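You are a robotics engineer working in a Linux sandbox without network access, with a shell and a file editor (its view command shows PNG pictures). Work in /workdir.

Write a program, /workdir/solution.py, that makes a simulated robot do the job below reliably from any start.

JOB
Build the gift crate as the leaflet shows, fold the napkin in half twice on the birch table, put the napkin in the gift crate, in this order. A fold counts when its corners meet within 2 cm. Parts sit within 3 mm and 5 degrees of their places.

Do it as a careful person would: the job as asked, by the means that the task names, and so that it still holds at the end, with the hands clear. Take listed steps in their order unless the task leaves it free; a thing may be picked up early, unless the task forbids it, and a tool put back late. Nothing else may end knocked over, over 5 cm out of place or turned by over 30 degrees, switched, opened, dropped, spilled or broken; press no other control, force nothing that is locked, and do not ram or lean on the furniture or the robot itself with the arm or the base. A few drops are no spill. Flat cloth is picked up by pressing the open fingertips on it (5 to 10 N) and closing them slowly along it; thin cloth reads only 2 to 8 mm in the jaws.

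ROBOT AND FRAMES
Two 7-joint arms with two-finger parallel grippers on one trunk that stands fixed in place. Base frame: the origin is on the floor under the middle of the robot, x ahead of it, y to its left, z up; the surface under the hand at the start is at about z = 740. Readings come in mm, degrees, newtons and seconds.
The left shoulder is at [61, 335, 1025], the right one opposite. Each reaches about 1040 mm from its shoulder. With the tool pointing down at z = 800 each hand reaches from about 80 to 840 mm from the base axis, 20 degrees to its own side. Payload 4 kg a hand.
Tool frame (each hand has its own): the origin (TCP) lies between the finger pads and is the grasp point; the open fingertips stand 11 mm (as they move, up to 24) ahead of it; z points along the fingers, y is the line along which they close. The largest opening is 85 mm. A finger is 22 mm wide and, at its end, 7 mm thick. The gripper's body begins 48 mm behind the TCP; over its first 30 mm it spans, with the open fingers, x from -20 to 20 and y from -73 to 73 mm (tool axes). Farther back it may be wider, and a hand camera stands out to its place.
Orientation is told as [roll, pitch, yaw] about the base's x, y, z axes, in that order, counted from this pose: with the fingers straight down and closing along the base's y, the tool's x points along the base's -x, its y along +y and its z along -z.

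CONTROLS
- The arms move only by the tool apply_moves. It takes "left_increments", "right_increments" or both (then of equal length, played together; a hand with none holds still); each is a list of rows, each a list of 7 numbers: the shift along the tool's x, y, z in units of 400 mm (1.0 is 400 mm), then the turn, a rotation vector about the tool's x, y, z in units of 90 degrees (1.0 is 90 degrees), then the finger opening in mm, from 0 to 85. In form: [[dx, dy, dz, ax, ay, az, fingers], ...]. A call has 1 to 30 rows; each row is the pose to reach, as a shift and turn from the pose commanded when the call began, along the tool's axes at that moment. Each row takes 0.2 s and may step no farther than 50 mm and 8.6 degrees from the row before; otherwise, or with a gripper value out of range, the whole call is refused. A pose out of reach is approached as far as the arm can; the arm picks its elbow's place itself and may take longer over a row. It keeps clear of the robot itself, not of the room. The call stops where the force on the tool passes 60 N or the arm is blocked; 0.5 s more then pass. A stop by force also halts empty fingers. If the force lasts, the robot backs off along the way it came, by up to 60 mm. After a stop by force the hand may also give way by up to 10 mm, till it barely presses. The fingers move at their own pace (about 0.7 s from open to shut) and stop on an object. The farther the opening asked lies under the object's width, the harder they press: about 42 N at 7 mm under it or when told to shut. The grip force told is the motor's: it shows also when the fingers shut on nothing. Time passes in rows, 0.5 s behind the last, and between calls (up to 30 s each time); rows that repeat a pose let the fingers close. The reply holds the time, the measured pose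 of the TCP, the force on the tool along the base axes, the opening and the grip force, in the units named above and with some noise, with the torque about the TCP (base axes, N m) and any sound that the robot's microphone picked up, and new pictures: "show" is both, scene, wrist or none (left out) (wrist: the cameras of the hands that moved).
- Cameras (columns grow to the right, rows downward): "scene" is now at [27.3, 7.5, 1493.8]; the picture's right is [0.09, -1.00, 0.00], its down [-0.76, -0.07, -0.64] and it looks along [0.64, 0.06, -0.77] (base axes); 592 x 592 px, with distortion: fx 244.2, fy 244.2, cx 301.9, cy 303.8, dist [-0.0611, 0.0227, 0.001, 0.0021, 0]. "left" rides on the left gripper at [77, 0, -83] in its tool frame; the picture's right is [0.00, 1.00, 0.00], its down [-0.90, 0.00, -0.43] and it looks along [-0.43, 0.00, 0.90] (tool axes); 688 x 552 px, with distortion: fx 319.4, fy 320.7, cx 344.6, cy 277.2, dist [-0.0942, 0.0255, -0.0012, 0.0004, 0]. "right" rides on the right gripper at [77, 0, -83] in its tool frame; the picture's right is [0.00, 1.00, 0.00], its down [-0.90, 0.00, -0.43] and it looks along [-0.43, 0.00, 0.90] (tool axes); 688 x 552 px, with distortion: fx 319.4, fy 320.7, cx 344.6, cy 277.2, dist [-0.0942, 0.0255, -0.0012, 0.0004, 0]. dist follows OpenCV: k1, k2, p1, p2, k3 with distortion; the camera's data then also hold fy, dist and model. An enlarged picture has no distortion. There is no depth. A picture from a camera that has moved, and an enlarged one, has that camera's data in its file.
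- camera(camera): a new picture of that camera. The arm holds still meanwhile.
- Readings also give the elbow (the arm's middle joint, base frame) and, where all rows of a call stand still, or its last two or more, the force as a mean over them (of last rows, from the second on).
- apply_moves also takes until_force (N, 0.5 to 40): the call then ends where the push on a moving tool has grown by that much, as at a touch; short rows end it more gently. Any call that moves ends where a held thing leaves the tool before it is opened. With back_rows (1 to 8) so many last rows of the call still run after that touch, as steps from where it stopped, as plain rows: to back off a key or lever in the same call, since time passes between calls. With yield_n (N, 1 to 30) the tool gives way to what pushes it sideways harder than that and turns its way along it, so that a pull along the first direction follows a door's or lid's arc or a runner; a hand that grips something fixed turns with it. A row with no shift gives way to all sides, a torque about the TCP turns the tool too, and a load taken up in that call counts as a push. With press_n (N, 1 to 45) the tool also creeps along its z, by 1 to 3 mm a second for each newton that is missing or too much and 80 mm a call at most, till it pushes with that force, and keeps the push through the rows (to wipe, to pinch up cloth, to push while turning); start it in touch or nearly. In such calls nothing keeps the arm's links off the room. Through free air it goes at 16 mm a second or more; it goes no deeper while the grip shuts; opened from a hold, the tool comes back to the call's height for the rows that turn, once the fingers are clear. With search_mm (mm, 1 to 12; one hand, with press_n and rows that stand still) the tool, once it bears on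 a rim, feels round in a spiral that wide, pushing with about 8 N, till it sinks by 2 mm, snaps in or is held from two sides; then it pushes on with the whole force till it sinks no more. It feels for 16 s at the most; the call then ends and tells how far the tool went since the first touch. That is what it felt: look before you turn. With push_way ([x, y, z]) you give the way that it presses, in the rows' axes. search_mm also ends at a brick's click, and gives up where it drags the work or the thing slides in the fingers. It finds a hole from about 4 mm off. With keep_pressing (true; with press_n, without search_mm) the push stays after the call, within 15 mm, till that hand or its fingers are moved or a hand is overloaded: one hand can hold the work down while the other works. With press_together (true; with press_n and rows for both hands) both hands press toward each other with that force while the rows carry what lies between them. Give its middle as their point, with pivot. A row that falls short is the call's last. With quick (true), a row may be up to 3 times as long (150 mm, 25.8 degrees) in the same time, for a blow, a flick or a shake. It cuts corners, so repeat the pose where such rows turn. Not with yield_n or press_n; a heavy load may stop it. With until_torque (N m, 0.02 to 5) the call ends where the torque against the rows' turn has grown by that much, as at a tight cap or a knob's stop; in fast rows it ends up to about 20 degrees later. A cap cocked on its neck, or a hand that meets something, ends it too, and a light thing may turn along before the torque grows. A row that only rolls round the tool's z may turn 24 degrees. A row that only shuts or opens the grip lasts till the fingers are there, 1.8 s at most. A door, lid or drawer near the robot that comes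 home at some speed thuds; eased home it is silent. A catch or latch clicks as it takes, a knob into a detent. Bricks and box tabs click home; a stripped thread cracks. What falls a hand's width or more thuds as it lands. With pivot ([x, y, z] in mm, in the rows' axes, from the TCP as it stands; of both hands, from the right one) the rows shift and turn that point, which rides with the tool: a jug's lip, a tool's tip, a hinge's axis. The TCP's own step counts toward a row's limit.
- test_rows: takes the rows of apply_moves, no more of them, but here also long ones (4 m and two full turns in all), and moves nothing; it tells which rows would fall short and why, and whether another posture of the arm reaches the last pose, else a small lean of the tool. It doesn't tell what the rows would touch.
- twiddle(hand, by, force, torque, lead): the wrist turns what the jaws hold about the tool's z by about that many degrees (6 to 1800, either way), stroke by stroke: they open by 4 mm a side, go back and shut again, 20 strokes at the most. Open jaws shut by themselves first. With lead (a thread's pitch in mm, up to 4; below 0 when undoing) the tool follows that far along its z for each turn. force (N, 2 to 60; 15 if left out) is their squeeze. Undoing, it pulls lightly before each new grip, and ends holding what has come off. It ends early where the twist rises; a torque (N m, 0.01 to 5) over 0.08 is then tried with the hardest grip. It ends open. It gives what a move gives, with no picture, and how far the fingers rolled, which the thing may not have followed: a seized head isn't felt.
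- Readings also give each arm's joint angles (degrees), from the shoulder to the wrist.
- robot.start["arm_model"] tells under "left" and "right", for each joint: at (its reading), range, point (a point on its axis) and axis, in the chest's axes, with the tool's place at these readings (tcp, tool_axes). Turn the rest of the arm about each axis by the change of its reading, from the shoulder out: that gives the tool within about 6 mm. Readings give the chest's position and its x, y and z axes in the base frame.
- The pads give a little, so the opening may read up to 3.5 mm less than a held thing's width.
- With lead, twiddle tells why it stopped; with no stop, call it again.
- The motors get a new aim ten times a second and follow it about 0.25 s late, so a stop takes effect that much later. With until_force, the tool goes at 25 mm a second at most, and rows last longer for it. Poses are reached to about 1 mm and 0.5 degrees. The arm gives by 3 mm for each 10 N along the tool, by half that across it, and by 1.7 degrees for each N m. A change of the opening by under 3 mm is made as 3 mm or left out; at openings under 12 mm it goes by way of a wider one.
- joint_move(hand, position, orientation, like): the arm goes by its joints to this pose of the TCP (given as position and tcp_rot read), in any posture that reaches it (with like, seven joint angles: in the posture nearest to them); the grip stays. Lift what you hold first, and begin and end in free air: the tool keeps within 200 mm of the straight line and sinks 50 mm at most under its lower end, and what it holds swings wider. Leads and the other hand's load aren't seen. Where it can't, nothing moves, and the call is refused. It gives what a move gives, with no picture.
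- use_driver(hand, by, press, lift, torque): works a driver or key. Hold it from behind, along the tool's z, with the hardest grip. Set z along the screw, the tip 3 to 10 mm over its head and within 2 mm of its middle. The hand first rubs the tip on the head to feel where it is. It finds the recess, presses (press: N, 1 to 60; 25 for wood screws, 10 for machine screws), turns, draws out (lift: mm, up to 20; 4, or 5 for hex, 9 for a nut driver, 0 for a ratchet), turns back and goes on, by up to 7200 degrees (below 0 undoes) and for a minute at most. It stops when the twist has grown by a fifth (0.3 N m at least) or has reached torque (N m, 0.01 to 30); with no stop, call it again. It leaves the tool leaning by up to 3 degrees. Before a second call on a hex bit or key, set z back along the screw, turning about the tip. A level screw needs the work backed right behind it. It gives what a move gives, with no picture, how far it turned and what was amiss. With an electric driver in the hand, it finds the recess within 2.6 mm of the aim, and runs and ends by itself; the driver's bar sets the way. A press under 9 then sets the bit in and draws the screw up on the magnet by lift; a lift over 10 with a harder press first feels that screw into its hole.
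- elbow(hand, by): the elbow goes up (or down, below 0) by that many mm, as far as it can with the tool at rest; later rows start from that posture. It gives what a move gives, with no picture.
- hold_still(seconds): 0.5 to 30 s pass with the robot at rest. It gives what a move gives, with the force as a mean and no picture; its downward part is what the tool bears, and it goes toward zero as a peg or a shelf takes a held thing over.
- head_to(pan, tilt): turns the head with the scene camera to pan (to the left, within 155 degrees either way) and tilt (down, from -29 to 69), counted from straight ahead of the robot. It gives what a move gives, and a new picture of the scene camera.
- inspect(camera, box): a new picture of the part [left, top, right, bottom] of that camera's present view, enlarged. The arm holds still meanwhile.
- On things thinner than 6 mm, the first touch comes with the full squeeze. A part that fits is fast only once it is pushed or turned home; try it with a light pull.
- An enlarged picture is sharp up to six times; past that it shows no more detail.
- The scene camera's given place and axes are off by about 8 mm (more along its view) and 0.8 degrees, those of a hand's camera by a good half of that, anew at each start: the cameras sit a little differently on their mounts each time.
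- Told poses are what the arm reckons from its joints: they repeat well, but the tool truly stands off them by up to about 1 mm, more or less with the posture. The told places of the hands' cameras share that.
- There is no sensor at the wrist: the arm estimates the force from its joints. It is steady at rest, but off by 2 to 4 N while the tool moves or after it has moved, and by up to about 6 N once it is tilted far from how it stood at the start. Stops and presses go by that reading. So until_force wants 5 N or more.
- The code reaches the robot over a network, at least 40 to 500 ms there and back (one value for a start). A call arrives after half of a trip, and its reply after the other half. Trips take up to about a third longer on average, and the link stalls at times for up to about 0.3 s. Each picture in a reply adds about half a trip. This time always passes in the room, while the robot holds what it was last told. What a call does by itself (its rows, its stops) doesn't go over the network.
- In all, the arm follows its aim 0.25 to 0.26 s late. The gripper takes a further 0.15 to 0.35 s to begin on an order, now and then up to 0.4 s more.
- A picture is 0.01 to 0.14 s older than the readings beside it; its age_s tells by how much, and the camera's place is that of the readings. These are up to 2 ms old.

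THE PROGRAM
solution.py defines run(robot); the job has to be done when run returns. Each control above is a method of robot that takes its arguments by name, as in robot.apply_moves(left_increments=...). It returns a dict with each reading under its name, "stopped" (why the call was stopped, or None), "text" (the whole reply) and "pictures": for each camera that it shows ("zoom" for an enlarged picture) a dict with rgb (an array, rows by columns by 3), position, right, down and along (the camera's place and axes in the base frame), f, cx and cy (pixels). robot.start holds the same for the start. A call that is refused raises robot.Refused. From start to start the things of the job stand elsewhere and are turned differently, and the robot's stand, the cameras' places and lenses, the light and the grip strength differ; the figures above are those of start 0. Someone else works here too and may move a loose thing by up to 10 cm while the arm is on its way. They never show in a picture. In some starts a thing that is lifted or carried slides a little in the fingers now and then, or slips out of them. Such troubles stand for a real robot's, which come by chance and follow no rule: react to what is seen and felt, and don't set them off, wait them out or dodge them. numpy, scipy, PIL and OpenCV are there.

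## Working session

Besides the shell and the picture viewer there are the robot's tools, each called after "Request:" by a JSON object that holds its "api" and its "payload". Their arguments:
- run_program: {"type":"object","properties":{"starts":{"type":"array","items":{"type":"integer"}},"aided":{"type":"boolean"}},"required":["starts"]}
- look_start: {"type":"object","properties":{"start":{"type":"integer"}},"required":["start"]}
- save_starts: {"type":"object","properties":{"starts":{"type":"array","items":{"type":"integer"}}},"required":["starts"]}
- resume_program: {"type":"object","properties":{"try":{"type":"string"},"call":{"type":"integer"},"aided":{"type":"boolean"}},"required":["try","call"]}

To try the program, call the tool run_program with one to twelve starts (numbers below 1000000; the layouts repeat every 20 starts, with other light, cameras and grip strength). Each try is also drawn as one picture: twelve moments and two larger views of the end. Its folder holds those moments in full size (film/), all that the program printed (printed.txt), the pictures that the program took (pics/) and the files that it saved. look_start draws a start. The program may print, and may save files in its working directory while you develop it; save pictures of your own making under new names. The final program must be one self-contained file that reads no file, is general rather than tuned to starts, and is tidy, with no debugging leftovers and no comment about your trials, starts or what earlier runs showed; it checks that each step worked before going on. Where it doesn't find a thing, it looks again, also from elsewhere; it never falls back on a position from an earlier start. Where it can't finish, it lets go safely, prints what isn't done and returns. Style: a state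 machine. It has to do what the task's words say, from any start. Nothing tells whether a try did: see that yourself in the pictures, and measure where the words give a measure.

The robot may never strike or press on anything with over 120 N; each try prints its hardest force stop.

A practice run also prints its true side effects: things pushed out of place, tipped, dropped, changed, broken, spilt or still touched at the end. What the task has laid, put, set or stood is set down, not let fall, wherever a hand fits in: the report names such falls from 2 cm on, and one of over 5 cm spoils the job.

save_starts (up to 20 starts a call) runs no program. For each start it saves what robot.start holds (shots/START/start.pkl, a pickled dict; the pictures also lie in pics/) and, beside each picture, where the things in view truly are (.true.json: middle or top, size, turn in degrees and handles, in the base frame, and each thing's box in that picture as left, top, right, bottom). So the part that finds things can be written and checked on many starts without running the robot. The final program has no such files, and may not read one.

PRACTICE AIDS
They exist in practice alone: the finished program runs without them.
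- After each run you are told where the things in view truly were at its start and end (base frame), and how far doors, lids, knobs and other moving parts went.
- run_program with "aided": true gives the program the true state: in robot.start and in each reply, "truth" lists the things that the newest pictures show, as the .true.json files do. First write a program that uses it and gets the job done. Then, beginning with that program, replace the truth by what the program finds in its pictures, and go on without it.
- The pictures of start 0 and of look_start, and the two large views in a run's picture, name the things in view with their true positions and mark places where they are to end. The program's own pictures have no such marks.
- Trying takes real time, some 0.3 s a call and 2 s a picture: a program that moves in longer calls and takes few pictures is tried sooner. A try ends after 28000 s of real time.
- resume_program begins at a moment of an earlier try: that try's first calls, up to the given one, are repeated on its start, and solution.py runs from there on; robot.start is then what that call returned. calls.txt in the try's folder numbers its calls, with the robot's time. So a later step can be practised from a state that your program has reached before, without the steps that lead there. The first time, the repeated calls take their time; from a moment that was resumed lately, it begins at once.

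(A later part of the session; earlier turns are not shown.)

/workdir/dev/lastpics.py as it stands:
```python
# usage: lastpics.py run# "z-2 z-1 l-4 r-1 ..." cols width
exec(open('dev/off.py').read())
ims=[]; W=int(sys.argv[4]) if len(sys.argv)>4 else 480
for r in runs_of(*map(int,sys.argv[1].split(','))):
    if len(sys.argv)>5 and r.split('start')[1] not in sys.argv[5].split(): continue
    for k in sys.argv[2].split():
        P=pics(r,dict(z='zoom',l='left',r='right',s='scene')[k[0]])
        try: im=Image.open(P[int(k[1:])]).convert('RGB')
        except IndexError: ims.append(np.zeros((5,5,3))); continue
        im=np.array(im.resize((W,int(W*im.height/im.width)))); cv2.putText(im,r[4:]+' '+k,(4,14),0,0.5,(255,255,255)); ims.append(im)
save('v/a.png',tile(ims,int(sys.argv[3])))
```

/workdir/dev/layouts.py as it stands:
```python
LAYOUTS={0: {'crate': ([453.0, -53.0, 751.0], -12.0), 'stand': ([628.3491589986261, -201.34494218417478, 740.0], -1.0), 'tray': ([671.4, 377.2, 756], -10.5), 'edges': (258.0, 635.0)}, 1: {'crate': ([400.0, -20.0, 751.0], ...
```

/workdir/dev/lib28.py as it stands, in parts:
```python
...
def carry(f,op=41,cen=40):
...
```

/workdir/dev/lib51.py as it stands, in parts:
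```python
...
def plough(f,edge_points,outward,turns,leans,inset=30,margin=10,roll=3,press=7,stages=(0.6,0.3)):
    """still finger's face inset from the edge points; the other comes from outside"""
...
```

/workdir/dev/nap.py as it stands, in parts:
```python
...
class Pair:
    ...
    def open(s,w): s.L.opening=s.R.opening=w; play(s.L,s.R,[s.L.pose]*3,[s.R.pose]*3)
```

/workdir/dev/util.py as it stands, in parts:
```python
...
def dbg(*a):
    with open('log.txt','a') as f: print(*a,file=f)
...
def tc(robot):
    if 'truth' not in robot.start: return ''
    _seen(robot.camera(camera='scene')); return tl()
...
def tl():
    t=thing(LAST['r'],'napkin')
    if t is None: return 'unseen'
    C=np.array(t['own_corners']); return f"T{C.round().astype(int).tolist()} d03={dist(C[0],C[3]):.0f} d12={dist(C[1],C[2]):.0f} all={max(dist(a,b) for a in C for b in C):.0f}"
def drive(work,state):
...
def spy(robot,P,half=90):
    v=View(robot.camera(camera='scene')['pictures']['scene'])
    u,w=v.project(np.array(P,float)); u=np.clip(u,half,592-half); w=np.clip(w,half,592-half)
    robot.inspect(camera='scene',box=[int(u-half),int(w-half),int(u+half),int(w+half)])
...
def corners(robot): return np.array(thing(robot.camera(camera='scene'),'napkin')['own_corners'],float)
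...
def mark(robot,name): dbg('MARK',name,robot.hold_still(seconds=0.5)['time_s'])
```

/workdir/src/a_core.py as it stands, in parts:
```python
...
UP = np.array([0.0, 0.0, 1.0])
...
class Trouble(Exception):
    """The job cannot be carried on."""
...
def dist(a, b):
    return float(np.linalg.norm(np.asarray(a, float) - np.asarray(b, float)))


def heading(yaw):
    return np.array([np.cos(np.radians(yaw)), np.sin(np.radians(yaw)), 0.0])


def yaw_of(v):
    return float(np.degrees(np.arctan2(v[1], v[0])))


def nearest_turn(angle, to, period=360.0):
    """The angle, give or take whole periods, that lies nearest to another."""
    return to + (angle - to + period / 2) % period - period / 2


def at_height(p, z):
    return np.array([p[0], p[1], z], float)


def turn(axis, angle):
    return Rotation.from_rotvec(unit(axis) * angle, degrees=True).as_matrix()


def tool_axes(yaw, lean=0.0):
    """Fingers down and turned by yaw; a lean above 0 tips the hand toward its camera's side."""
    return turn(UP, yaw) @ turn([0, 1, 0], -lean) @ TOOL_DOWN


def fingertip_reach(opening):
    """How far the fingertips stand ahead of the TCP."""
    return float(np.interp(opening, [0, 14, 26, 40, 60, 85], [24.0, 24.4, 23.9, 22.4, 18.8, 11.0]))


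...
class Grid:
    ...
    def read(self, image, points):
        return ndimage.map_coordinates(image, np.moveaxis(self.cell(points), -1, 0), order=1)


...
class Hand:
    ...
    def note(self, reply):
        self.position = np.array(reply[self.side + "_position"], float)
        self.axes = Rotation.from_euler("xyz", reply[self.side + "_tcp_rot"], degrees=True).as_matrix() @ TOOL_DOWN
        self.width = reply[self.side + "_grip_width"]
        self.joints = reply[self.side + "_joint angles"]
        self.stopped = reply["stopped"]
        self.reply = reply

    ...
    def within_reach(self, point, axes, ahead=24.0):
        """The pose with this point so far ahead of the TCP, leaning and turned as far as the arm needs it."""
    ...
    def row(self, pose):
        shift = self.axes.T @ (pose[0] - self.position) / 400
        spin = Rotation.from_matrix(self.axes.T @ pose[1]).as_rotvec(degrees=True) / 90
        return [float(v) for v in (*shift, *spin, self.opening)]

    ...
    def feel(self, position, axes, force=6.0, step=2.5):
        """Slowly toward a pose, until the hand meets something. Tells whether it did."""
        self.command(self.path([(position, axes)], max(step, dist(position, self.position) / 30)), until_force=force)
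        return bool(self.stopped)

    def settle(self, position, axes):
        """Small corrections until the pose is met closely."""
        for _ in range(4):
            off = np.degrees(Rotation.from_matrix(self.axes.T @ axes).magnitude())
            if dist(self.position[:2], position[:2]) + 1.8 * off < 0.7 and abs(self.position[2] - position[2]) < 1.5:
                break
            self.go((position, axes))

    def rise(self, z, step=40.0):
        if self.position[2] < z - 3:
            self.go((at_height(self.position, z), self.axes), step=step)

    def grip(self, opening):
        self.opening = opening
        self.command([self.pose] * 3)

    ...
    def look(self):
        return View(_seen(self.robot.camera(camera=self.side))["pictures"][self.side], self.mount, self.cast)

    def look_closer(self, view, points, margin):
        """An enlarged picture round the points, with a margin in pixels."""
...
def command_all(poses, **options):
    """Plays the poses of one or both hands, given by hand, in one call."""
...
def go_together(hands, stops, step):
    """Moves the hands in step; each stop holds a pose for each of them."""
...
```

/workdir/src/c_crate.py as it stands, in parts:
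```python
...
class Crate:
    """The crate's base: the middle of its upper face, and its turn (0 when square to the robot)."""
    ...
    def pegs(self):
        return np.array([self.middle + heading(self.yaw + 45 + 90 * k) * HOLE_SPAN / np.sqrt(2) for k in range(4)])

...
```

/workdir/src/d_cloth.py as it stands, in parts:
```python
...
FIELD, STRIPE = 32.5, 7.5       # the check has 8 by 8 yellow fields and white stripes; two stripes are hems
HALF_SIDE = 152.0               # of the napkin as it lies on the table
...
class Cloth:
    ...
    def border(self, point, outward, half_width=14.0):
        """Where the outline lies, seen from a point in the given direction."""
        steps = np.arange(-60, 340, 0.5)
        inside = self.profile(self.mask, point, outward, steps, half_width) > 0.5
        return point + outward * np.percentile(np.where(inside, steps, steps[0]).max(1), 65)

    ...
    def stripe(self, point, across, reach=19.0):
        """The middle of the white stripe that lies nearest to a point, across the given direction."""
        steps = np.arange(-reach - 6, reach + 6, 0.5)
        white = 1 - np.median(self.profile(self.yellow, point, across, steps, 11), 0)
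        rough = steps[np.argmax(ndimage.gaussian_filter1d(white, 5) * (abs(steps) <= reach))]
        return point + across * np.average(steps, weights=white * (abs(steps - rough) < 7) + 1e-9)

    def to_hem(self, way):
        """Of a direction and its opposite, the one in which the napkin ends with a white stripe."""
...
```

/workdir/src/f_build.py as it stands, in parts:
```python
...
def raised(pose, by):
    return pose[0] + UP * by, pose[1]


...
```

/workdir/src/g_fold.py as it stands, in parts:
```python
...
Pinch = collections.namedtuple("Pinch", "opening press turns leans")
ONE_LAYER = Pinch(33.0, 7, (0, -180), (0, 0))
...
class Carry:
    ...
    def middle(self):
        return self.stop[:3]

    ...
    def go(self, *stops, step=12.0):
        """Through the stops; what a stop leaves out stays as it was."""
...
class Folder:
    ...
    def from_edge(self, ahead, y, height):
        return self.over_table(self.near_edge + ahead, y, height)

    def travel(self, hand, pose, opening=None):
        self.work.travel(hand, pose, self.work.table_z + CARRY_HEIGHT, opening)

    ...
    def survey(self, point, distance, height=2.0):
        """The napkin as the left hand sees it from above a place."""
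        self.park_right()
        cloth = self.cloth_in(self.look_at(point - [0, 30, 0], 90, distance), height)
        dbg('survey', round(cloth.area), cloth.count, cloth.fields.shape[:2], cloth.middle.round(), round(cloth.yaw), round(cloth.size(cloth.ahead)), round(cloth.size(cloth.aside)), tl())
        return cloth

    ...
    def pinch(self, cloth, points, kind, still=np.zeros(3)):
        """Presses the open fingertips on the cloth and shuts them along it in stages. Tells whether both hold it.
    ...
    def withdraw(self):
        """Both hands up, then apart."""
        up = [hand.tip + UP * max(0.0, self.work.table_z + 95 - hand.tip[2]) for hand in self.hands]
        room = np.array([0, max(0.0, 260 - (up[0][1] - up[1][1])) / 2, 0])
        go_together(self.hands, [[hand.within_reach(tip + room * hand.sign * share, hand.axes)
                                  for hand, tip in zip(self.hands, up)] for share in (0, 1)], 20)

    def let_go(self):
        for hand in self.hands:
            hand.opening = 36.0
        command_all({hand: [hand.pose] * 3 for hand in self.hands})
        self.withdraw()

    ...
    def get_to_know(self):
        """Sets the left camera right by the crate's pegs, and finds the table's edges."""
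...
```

```bash
cd /workdir; bash dev/sh 90 "[^mcet]|carr|ends"; rm -f v/a.png; python3 dev/lastpics.py 90 "z-1 l-5 r-2 l-4 r-1 l-2 l-1" 4 420
```

```text
## runs/090_start132
survey 45502 32 4,8 [452 227 743] -2 157 306 T[378,395|367,80|375,75|374,388] d03=8 d12=9 all=320
hands gap 52.445028246143266
plough [4.8,3.6] [513.2,96.6,741.9|390.6,105.6,741.7] T[378,394|373,106|382,106|374,387] d03=8 d12=9 all=288
carried [ 452 261 1050 -4 123] [4.8,3.6] T[367,271,755|372,268,1044|381,268,1044|373,277,749] d03=10 d12=9 all=295
carried [ 452 80 1050 0 123] [4.8,3.6] T[364,69,761|373,79,1051|382,80,1050|369,76,755] d03=10 d12=9 all=296
carried [452 330 850 0 123] [4.3,3.6] T[346,105|373,330,850|382,331,849|374,92] d03=31 d12=9 all=262
laid T[346,105|373,330,850|382,331,849|374,93] d03=30 d12=9 all=261
carried [452 256 870 0 123] [4.3,3.6] T[346,106|374,255,870|382,256,869|374,93] d03=31 d12=8 all=207
carried [437 178 815 0 123] [4.3,3.6] T[347,100|359,177,816|368,178,815|376,88] d03=31 d12=9 all=118
carried [437 126 748 0 123] [4.3,3.6] 
over T[349,92|358,126,748|367,126,747|377,81] d03=30 d12=9 all=49
left T[348,90|362,114,747|368,119|376,78] d03=30 d12=9 all=42
survey 21569 12 3,4 [439 173 745] 0 144 150 T[348,90|362,114,747|368,119|376,78] d03=30 d12=9 all=42
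MARK quarter 297
survey 21591 12 3,4 [439 173 745] 0 144 150 T[348,90|362,114,747|368,119|376,78] d03=30 d12=9 all=42
ends [362 117 743] [364.55 239.37 745]
hands gap 8.933156930676702
plough [2.8,4.3] [389.6,238.6,742.5|389.8,119.6] T[387,97,751|387,113,766|390,115,753|388,95,767] d03=16 d12=13 all=24
carried [490 179 942 90 119] [2.8,3.2] T[489,95,944|489,112,962|491,113,949|503,94,952] d03=16 d12=13 all=25
carried [ 533 -199 951 92 119] [2.8,3.2] T[535,-283,959|534,-266,978|536,-265,964|549,-284,967] d03=16 d12=14 all=26
carried [ 423 -205 758 92 119] [2.8,3.2] 
down T[425,-288,764|424,-272,783|425,-271,769|425,-294,779] d03=16 d12=14 all=25
IN T[414,-293,758|407,-273,771|418,-273,765|423,-303,770] d03=18 d12=13 all=34 [ 473 -202 751] 3
```

View /workdir/v/a.png

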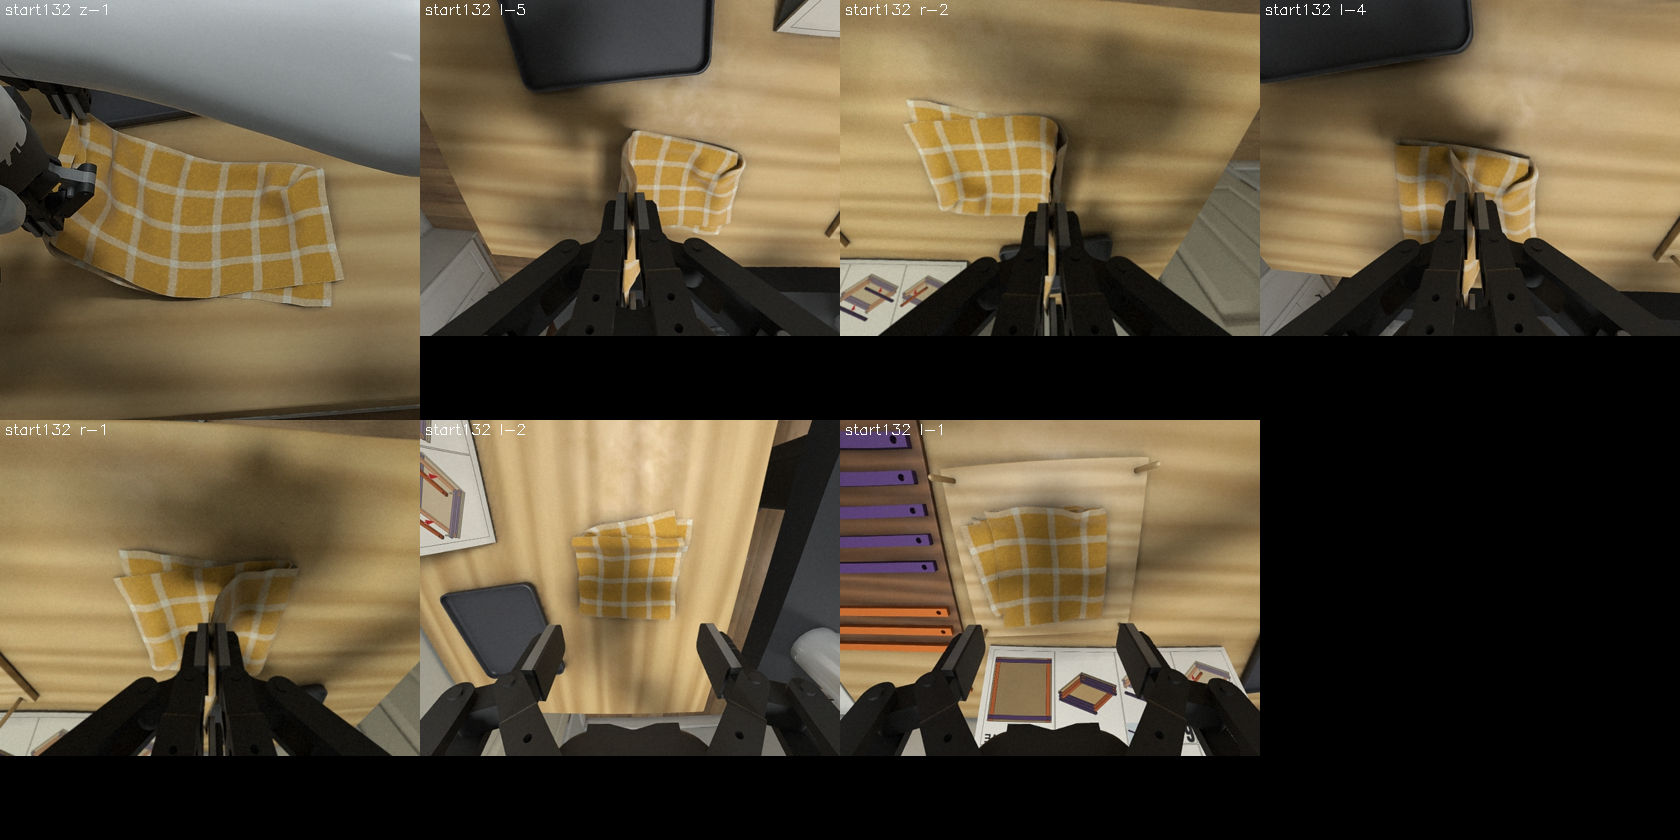

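```bash
cd /workdir && cat >> dev/lib51.py <<'F'
def hang2(f,robot,out=9,opening=50,press=7,leans=(4,-2),lane=290,inset=11,stretch=2):
    cloth = f.survey(f.from_edge(190, f.fold_lane, 0), 260, 3); ahead, aside = cloth.ahead, cloth.aside
    rough = cloth.border(np.nanmean(cloth.fields[:, 3:5].mean(1), 0), ahead)
    shift = cloth.to_hem(aside) * STRIPE / 2
    at_crease, at_hem = (cloth.stripe(rough - ahead * back, aside) + shift for back in (18, HALF_SIDE - 30))
    at_crease = cloth.border(at_crease, ahead) - ahead * inset
    upper = cloth.stripe(at_hem - ahead * 19 + aside * 15, ahead, 10) - aside * 15 - ahead * STRIPE / 2
    dbg('half','crease',at_crease+ahead*inset,'upper',upper,'strip',round((upper-cloth.border(at_hem,-ahead))@ahead,1))
    mark(robot,'half')
    if not f.pinch(cloth,[at_crease,upper-ahead*out],Pinch(opening,press,(180,-180),leans)): raise Trouble('missed')
    c=f.carry
    c.go((c.middle + UP * 20, c.yaw, c.span + stretch), (c.middle + UP * 185,))
    c.go((at_height(c.middle,925),45),(f.from_edge(-15,lane,185),90),step=18); spy(robot,c.middle-UP*60,55)
    c.go(*((f.from_edge(a,lane,h),) for a,h in ((-15,60),(25,25),(120,14),(200,6))))
    f.let_go(); dbg('QUARTER',tc(robot))
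def transfer3(f,robot,inset=30,ends=(14,14),leans=(12,-5),roll=3,real=False):
    cloth=f.survey(f.carry.middle-[50,0,0],200,5); ahead,aside=cloth.ahead,cloth.aside; mark(robot,'quarter')
    inside=cloth.middle+ahead*50
    pts=[cloth.border(cloth.border(inside,way)-way*e,ahead,10) for way,e in zip((aside,-aside),ends)]
    plough(f,pts,ahead,(180,-180),leans,inset=inset,roll=roll); c=f.carry; crate=f.work.crate
    c.go((c.middle-ahead*10+UP*30,),(c.middle-ahead*70+UP*185,))
    if not real:
        lane=c.middle[1]; c.go((f.from_edge(-15,lane,185),90),step=18); spy(robot,c.middle-UP*60,55)
        c.go(*((f.from_edge(a,lane,h),) for a,h in ((-15,80),(24,40),(120,25),(200,6))))
    f.let_go(); dbg('IN',tc(robot)); f.survey(f.carry.middle-[50,0,0],200,5)
F
cat > dev/e46.py <<'F'
@resumed
def run(w,f,robot):
    hang2(f,robot); transfer3(f,robot)
F
bash dev/rs e46 083_start132 ""
```

```text
(no output)
```

Request:
{"api": "resume_program", "payload": {"try": "083_start132", "call": 95, "aided": true}}

```text
start 132: the program ran to its end; ended at 368 s after 70 calls; force stops 0; side effects: none; picture: runs/091_start132/film.png
truly, at the start (base frame, mm): gift crate middle [473.0, -202.0, 770.0], turned -87.0 degrees; purple slat middle [287.0, -407.0, 752.0], turned -96.0 degrees; purple slat middle [334.0, -470.0, 752.0], turned -90.0 degrees; orange slat middle [762.0, -470.0, 744.0], turned 105.0 degrees; orange slat middle [547.0, -470.0, 752.0], turned -90.0 degrees; purple slat middle [369.0, -472.0, 752.0], turned -90.0 degrees; purple slat middle [405.0, -468.0, 752.0], turned -90.0 degrees; orange slat middle [582.0, -472.0, 752.0], turned -90.0 degrees; orange slat middle [618.0, -468.0, 752.0], turned -90.0 degrees; purple slat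 middle [440.0, -470.0, 752.0], turned -90.0 degrees; purple slat middle [476.0, -472.0, 752.0], turned -90.0 degrees; napkin middle [662.0, 291.0, 759.0], its own corners [[573.0, 372.0, 745.0], [594.0, 192.0, 756.0], [748.0, 205.0, 745.0], [733.0, 386.0, 745.0]], 30% lying open; birch table top [548.0, -50.0, 740.0], turned -90.0 degrees; gift crate top [473.0, -202.0, 751.0], turned -87.0 degrees; slat board middle [458.0, -470.0, 744.0], turned -90.0 degrees; crate leaflet middle [723.0, -96.0, 873.0], turned -92.0 degrees
truly, at the end (base frame, mm): gift crate middle [473.0, -202.0, 770.0], turned -87.0 degrees; purple slat middle [287.0, -407.0, 752.0], turned -96.0 degrees; purple slat middle [334.0, -470.0, 752.0], turned -90.0 degrees; orange slat middle [762.0, -470.0, 744.0], turned 105.0 degrees; orange slat middle [547.0, -470.0, 752.0], turned -90.0 degrees; purple slat middle [369.0, -472.0, 752.0], turned -90.0 degrees; purple slat middle [405.0, -468.0, 752.0], turned -90.0 degrees; orange slat middle [582.0, -472.0, 752.0], turned -90.0 degrees; orange slat middle [618.0, -468.0, 752.0], turned -90.0 degrees; purple slat middle [440.0, -470.0, 752.0], turned -90.0 degrees; purple slat middle [476.0, -472.0, 752.0], turned -90.0 degrees; napkin middle [385.0, 307.0, 747.0], its own corners [[305.0, 215.0, 741.0], [449.0, 254.0, 741.0], [279.0, 299.0, 741.0], [269.0, 286.0, 743.0]], 29% lying open; birch table top [548.0, -50.0, 740.0], turned -90.0 degrees; gift crate top [473.0, -202.0, 751.0], turned -87.0 degrees; napkin tray middle [663.0, 290.0, 748.0], turned -83.0 degrees; slat board middle [458.0, -470.0, 744.0], turned -90.0 degrees
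```

```bash
cd /workdir; bash dev/sh 91 "[^mcet]|carr|ends"; rm -f v/a.png; python3 dev/lastpics.py 91 "z-2 l-2 z-1 l-1" 4 420
```

```text
## runs/091_start132
survey 45502 32 4,8 [452 227 743] -2 157 306 T[378,395|367,80|375,75|374,388] d03=8 d12=9 all=320
hem [0.04 1 0] 0.10319948196411133 0.019689083099365234
half crease [526.72 230.06 743] upper [378.2 235.7 743] strip 9.5
MARK half 230
pinch at [515.7,230.5|369.2,236]
hands gap 8.373725270727064
still 0 0
pinch [3.6,2] T[380,372|372,104|381,95|384,374] d03=4 d12=13 all=279
carried [444 233 926 -3 149] [3.2,2] T[374,240,775|362,230,792|380,238,774|371,239,775] d03=3 d12=27 all=27
carried [238 290 925 90 149] [3.2,2] T[230,220,775|241,209,792|231,225,777|231,216,779] d03=6 d12=24 all=24
carried [453 290 746 90 149] [4.1,2] 
QUARTER T[296,217|327,205|307,224|306,214] d03=10 d12=28 all=33
survey 21804 16 4,4 [385 295 745] 1 146 154 T[296,217|327,205|307,224|306,214] d03=10 d12=28 all=33
MARK quarter 303.4
hands gap 12.242009275570652
plough [3.2,10.4] [432.8,353.1,743.9|432.9,231.7,742.5] T[294,222|320,212|301,233|299,223] d03=5 d12=28 all=28
carried [363 292 928 90 121] [3.2,9.9] T[373,221,779|374,212,790|360,262,758|357,259,750] d03=50 d12=61 all=64
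carried [238 292 925 90 121] [3.2,9.9] T[254,224,783|260,210,794|229,277,754|225,279] d03=73 d12=84 all=92
carried [453 292 746 90 121] [3.2,9.9] 
IN T[305,215|449,254|279,299|269,286] d03=80 d12=176 all=183
survey 23819 16 4,4 [382 303 745] 1 167 157 T[305,215|449,254|279,299|269,286] d03=80 d12=176 all=183
```

View /workdir/v/a.png

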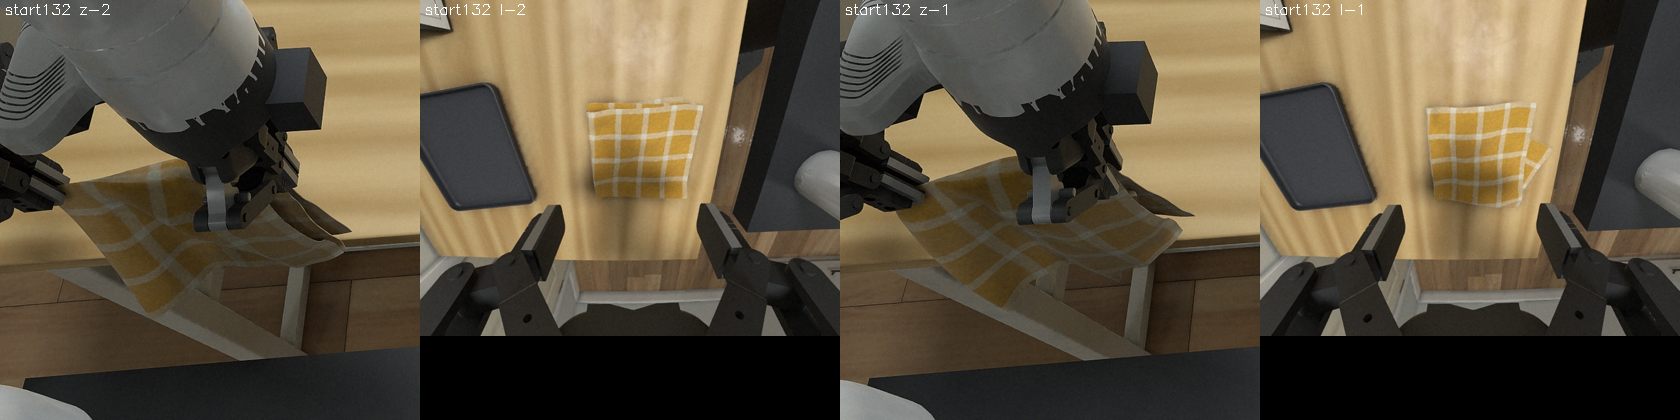

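```bash
cd /workdir && cat >> dev/lib51.py <<'F'
def sideview(f,p,yaw,lean,d=60):
    L=f.left; ax=tool_axes(yaw,lean); pose=L.within_reach(at_height(p,f.work.table_z+15),ax,d)
    f.travel(L,pose,85); v=L.look(); L.look_closer(v,np.array([p]),90)
def plough1(f,hand,p,outward,yaw,inset=30,margin=10,roll=3,press=7,last=0.0):
    opening=inset+margin; mid=p-outward*(inset-opening/2)
    axes=turn(np.cross(UP,outward),roll)@tool_axes(nearest_turn(yaw_of(outward)+90,yaw,180))
    pose=(at_height(mid,f.work.table_z)-axes[:,2]*fingertip_reach(opening),axes)
    f.travel(hand,raised(pose,50),opening); hand.go(raised(pose,14)); hand.settle(*raised(pose,14)); hand.feel(*raised(pose,-8),5)
    rows=[]
    for width in [*np.linspace(opening,12,11),12,12]+[last]*5:
        hand.opening=float(width); rows.append(hand.row((hand.position-outward*(opening-max(width,5))/2,hand.axes)))
    hand.note(f.work.robot.apply_moves(**{hand.side+'_increments':rows},press_n=press)); dbg('plough1',hand.width,tc(f.work.robot))
def longpat(f,hand,p,yaw,secs,opening=0,force=10):
    pose=hand.within_reach(at_height(p,f.work.table_z),tool_axes(yaw))
    f.travel(hand,raised(pose,40),opening); hand.go(raised(pose,10)); hand.feel(*raised(pose,-8),force)
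    dbg('pressing',tc(f.work.robot)); f.work.robot.hold_still(seconds=secs); hand.go(raised(pose,40)); dbg('pat',secs,tc(f.work.robot))
F
cat > dev/e47.py <<'F'
@resumed
def run(w,f,robot):
    C=corners(robot); L=f.left; F=C[1].copy(); F[2]=745
    sideview(f,F+[0,-10,0],90,50)
    longpat(f,L,F+[10,-8,0],180,25)
    sideview(f,F+[0,-10,0],90,50)
    plough1(f,L,F+[14,4,0],heading(90),180,inset=30)
    L.grip(40); L.rise(830); dbg('crimped',tc(robot))
    sideview(f,F+[0,-10,0],90,50)
    longpat(f,L,F+[10,-20,0],180,1)
    sideview(f,F+[0,-10,0],90,50)
F
bash dev/rs e47 083_start132 ""
```

```text
(no output)
```

Request:
{"api": "resume_program", "payload": {"try": "088_start132", "call": 142, "aided": true}}

```text
start 132: the program ran to its end; ended at 393 s after 47 calls; force stops 0; side effects: none; picture: runs/092_start132/film.png
truly, at the start (base frame, mm): gift crate middle [473.0, -202.0, 770.0], turned -87.0 degrees; purple slat middle [287.0, -407.0, 752.0], turned -96.0 degrees; purple slat middle [334.0, -470.0, 752.0], turned -90.0 degrees; orange slat middle [762.0, -470.0, 744.0], turned 105.0 degrees; orange slat middle [547.0, -470.0, 752.0], turned -90.0 degrees; purple slat middle [369.0, -472.0, 752.0], turned -90.0 degrees; purple slat middle [405.0, -468.0, 752.0], turned -90.0 degrees; orange slat middle [582.0, -472.0, 752.0], turned -90.0 degrees; orange slat middle [618.0, -468.0, 752.0], turned -90.0 degrees; purple slat middle [440.0, -470.0, 752.0], turned -90.0 degrees; purple slat middle [476.0, -472.0, 752.0], turned -90.0 degrees; napkin middle [662.0, 291.0, 759.0], its own corners [[573.0, 372.0, 745.0], [594.0, 192.0, 756.0], [748.0, 205.0, 745.0], [733.0, 386.0, 745.0]], 30% lying open; birch table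 top [548.0, -50.0, 740.0], turned -90.0 degrees; gift crate top [473.0, -202.0, 751.0], turned -87.0 degrees; slat board middle [458.0, -470.0, 744.0], turned -90.0 degrees; crate leaflet middle [723.0, -96.0, 873.0], turned -92.0 degrees
truly, at the end (base frame, mm): gift crate middle [473.0, -202.0, 770.0], turned -87.0 degrees; purple slat middle [287.0, -407.0, 752.0], turned -96.0 degrees; purple slat middle [334.0, -470.0, 752.0], turned -90.0 degrees; orange slat middle [762.0, -470.0, 744.0], turned 105.0 degrees; orange slat middle [547.0, -470.0, 752.0], turned -90.0 degrees; purple slat middle [369.0, -472.0, 752.0], turned -90.0 degrees; purple slat middle [405.0, -468.0, 752.0], turned -90.0 degrees; orange slat middle [582.0, -472.0, 752.0], turned -90.0 degrees; orange slat middle [618.0, -468.0, 752.0], turned -90.0 degrees; purple slat middle [440.0, -470.0, 752.0], turned -90.0 degrees; purple slat middle [476.0, -472.0, 752.0], turned -90.0 degrees; napkin middle [451.0, 364.0, 745.0], its own corners [[380.0, 407.0, 741.0], [371.0, 439.0, 746.0], [381.0, 424.0, 759.0], [383.0, 410.0, 747.0]], 25% lying open; birch table top [548.0, -50.0, 740.0], turned -90.0 degrees; gift crate top [473.0, -202.0, 751.0], turned -87.0 degrees; napkin tray middle [663.0, 290.0, 748.0], turned -83.0 degrees; slat board middle [458.0, -470.0, 744.0], turned -90.0 degrees
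```

```bash
cd /workdir; bash dev/sh 92 "[^mcet]|carr|cri"; rm -f v/a.png; python3 dev/lastpics.py 92 "z-4 z-3 z-2 z-1" 2 640
```

```text
## runs/092_start132
pressing T[378,441|377,435,755|391,421|376,431] d03=10 d12=23 all=24
pat 25 T[378,441|376,433,756|388,426,754|375,431] d03=10 d12=14 all=22
plough1 4.8 T[379,411|382,409,778|391,409,774|390,409,748] d03=12 d12=10 all=34
crimped T[382,416|376,435,768|389,415,778|386,415,750] d03=7 d12=26 all=35
pressing T[381,407|373,437,752|391,418,747|387,413] d03=9 d12=27 all=33
pat 1 T[380,407|371,439,746|381,424,759|383,410,747] d03=7 d12=22 all=34
```

View /workdir/v/a.png

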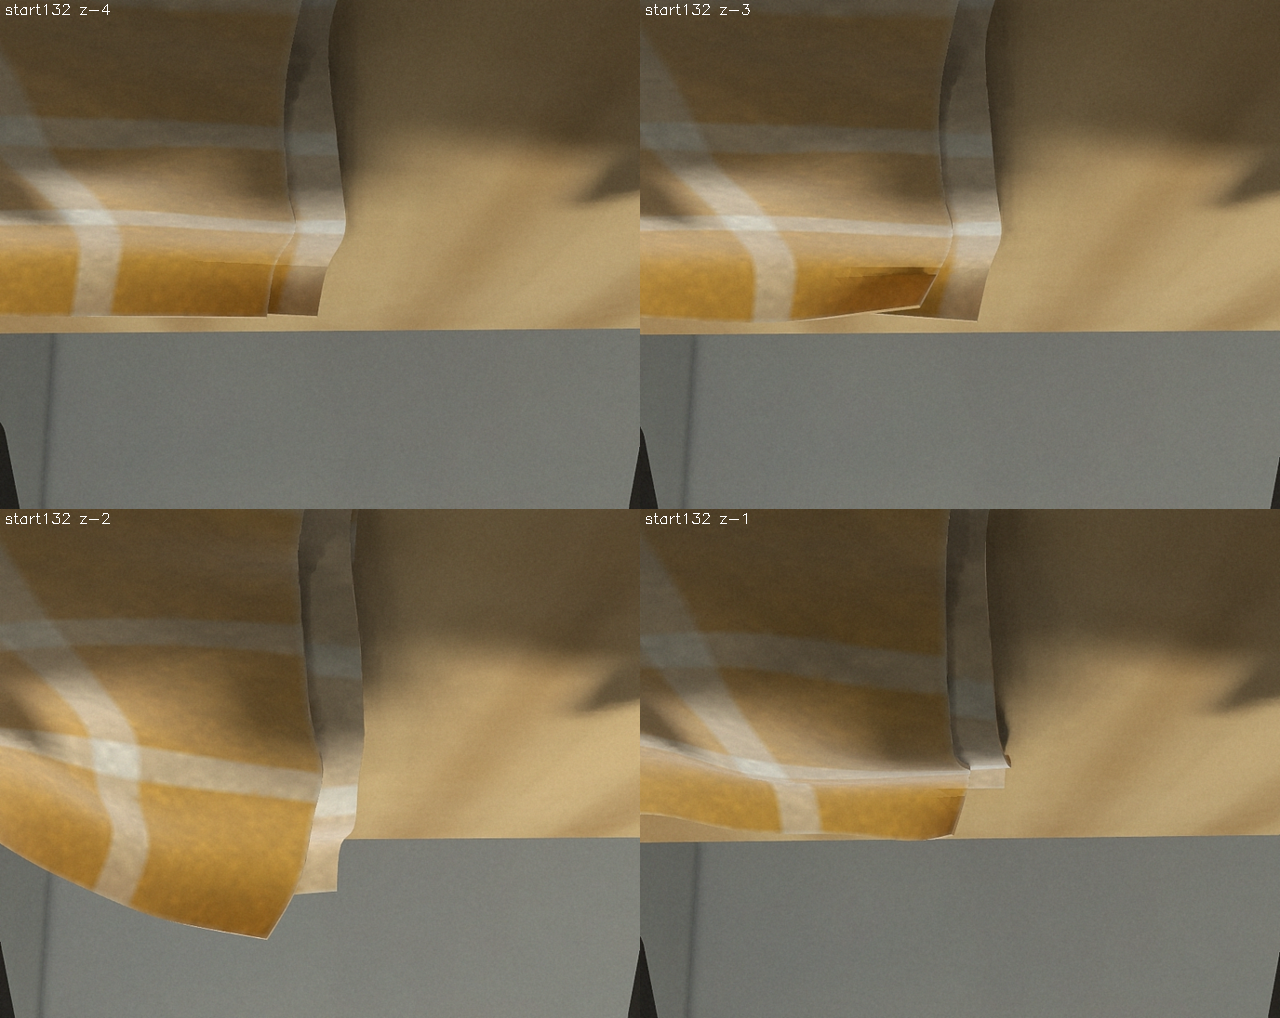

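```bash
cd /workdir && python3 - <<'F'
exec(open('dev/off.py').read()); exec(open('dev/layouts.py').read())
for k,S in LAYOUTS.items():
    c=Crate(*S['crate']); P=c.pegs(); p=P[P[:,1].argmax()]
    print(k,'edges',np.round(S['edges']),'crate',c.middle[:2].round(),round(nearest_turn(c.yaw,0,90)),'leftmost peg',p[:2].round(),'tray',np.round(S['tray'][0][:2]))
F
grep -n "HAND_BALLS =" -A8 src/*.py | cut -c1-200
```

```text
0 edges [258. 635.] crate [453. -53.] -12 leftmost peg [373.  70.] tray [671. 377.]
1 edges [208. 685.] crate [400. -20.] 17 leftmost peg [469. 110.] tray [615. 461.]
2 edges [208. 685.] crate [412. -24.] -12 leftmost peg [332.  99.] tray [662. 435.]
3 edges [208. 585.] crate [ 391. -134.] 6 leftmost peg [484. -20.] tray [672. 364.]
4 edges [208. 585.] crate [ 381. -111.] -16 leftmost peg [310.  18.] tray [590. 285.]
5 edges [208. 585.] crate [ 404. -109.] 5 leftmost peg [499.   4.] tray [630. 319.]
6 edges [208. 535.] crate [ 388. -170.] -20 leftmost peg [326. -37.] tray [657. 242.]
7 edges [208. 535.] crate [ 413. -169.] -10 leftmost peg [329. -49.] tray [676. 278.]
8 edges [208. 685.] crate [404. -46.] -2 leftmost peg [304.  62.] tray [658. 411.]
9 edges [258. 535.] crate [ 464. -178.] -6 leftmost peg [371. -64.] tray [674. 351.]
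10 edges [208. 535.] crate [ 420. -177.] -8 leftmost peg [331. -60.] tray [660. 276.]
11 edges [258. 535.] crate [ 453. -188.] -4 leftmost peg [357. -77.] tray [659. 316.]
12 edges [258. 535.] crate [ 473. -202.] 3 leftmost peg [571. -93.] tray [662. 290.]
13 edges [258. 635.] crate [437. -53.] -2 leftmost peg [337.  55.] tray [701. 405.]
14 edges [308. 535.] crate [ 502. -185.] 10 leftmost peg [586. -65.] tray [759. 266.]
15 edges [258. 685.] crate [433. -24.] 4 leftmost peg [529.  87.] tray [702. 443.]
16 edges [208. 535.] crate [ 396. -196.] 4 leftmost peg [492. -85.] tray [639. 324.]
17 edges [208. 585.] crate [ 406. -103.] -3 leftmost peg [308.   6.] tray [630. 401.]
18 edges [308. 535.] crate [ 508. -194.] -4 leftmost peg [412. -83.] tray [757. 279.]
19 edges [258. 635.] crate [451. -59.] 13 leftmost peg [529.  66.] tray [724. 341.]
src/c_crate.py:172:HAND_BALLS = np.array([[0, 0, 0, 25], [0, -43, -62, 23], [0, 43, -62, 23], [77, 0, -95, 30],
src/c_crate.py-173-                       [0, 0, -120, 48], [0, 0, -200, 48], [0, 0, -290, 50]], float)
src/c_crate.py-174-
src/c_crate.py-175-
src/c_crate.py-176-class Stand:
src/c_crate.py-177-    """The leaflet, which stands like a tent: the right end of its front foot, and its turn."""
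src/c_crate.py-178-
src/c_crate.py-179-    def __init__(self, corner, yaw):
src/c_crate.py-180-        self.corner, self.axes = np.array(corner, float), turn(UP, yaw)
```

```bash
cd /workdir && cat >> dev/lib51.py <<'F'
def to_half(w,f,skew=(0,0)):
    real=f.pinch
    def pinch(cloth,points,kind,*a):
        if kind is ONE_LAYER: points=[p+cloth.ahead*s for p,s in zip(points,skew)]
        return real(cloth,points,kind,*a)
    f.pinch=pinch; done=[]
    f.pinch_half=lambda: done.append(1)
    f.get_to_know(); f.fold_lane=max(w.crate.pegs()[:,1].max()+225,230)
    drive(w,f.draw_out)
    if not done: raise Trouble('no half')
def fold2(f,robot,inset=30,near=12,height=8,over=0,peak=130):
    cloth=f.survey(f.from_edge(190,f.fold_lane,0),260,3); ahead,aside=cloth.ahead,cloth.aside; mark(robot,'half')
    C=corners(robot); dbg('HALF',tl(),(C[0]-C[3])[:2],(C[1]-C[2])[:2])
    def far_end(s): return cloth.border(cloth.border(cloth.middle+aside*s*125,ahead)-ahead*14,aside*s,8)
    R=(C[1]+C[2])/2; Lf=(C[0]+C[3])/2; dx=max(C[1,0],C[2,0])+near-R[0]
    near_r=at_height(R+ahead*dx,743); near_l=at_height(Lf+ahead*dx,743); far_r,far_l=far_end(-1),far_end(1)+aside*6
    span=dist(far_r,near_r); extra=max(0,122-span)*0.3
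    plough(f,[far_r,near_r],-aside,(180,0),(4+extra,6+extra),inset=inset); c=f.carry
    yaw1=yaw_of(far_l-near_l); a=c.middle.copy(); b=near_l+heading(yaw1)*c.span/2-aside*(inset-4-over); peak+=30-inset
    def at(s,h): return at_height(a+(b-a)*s,740+h), c.yaw+(yaw1-c.yaw)*s
    c.go(at(0.04,30),at(0.25,90),at(0.5,peak),at(0.6,peak-8),at(0.8,75),at(0.93,max(35,height+10)),at(1,height)); dbg('over',tc(robot))
    for h in f.hands: h.opening=36
    command_all({h:[h.pose]*3 for h in f.hands})
    go_together(f.hands,[[h.within_reach(h.tip+aside*25+UP*25,h.axes) for h in f.hands]],10)
    f.withdraw(); dbg('QUARTER',tc(robot))
def transfer4(f,robot,inset=30,ends=(18,14),leans=(12,-5),roll=3):
    cloth=f.survey(f.carry.middle-[0,50,0],200,5); ahead,aside=cloth.ahead,cloth.aside; mark(robot,'quarter')
    inside=cloth.middle+ahead*50
    pts=[cloth.border(cloth.border(inside,way)-way*e,ahead,10) for way,e in zip((aside,-aside),ends)]
    plough(f,pts,ahead,(180,-180),leans,inset=inset,roll=roll); c=f.carry
    c.go((c.middle-ahead*10+UP*30,),(c.middle-ahead*70+UP*185,))
    lane=300; c.go((f.from_edge(-15,lane,185),90),step=18); spy(robot,c.middle-UP*60,55)
    c.go(*((f.from_edge(a,lane,h),) for a,h in ((-15,80),(24,40),(120,25),(200,6))))
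    f.let_go(); dbg('IN',tc(robot)); f.survey(f.carry.middle-[50,0,0],200,5)
F
cat > dev/e48.py <<'F'
@scratch
def run(w,f,robot):
    k=[0,2,3,5,6,7,9,10,11,12,14,16].index(w.layout)
    V=[dict(inset=30,over=4),dict(inset=22,over=2),dict(inset=16),dict(inset=30,height=25),dict(inset=22,height=20),dict(inset=22,near=30,over=2)][k//2]
    skew=[(0,0),(1,-3.5)][k%2]; T=[30,22,22,30][k%4]
    dbg('VAR',w.layout,V,skew,T)
    to_half(w,f,skew); fold2(f,robot,**V); transfer4(f,robot,inset=T)
F
bash dev/var e48 ""
```

```text
(no output)
```

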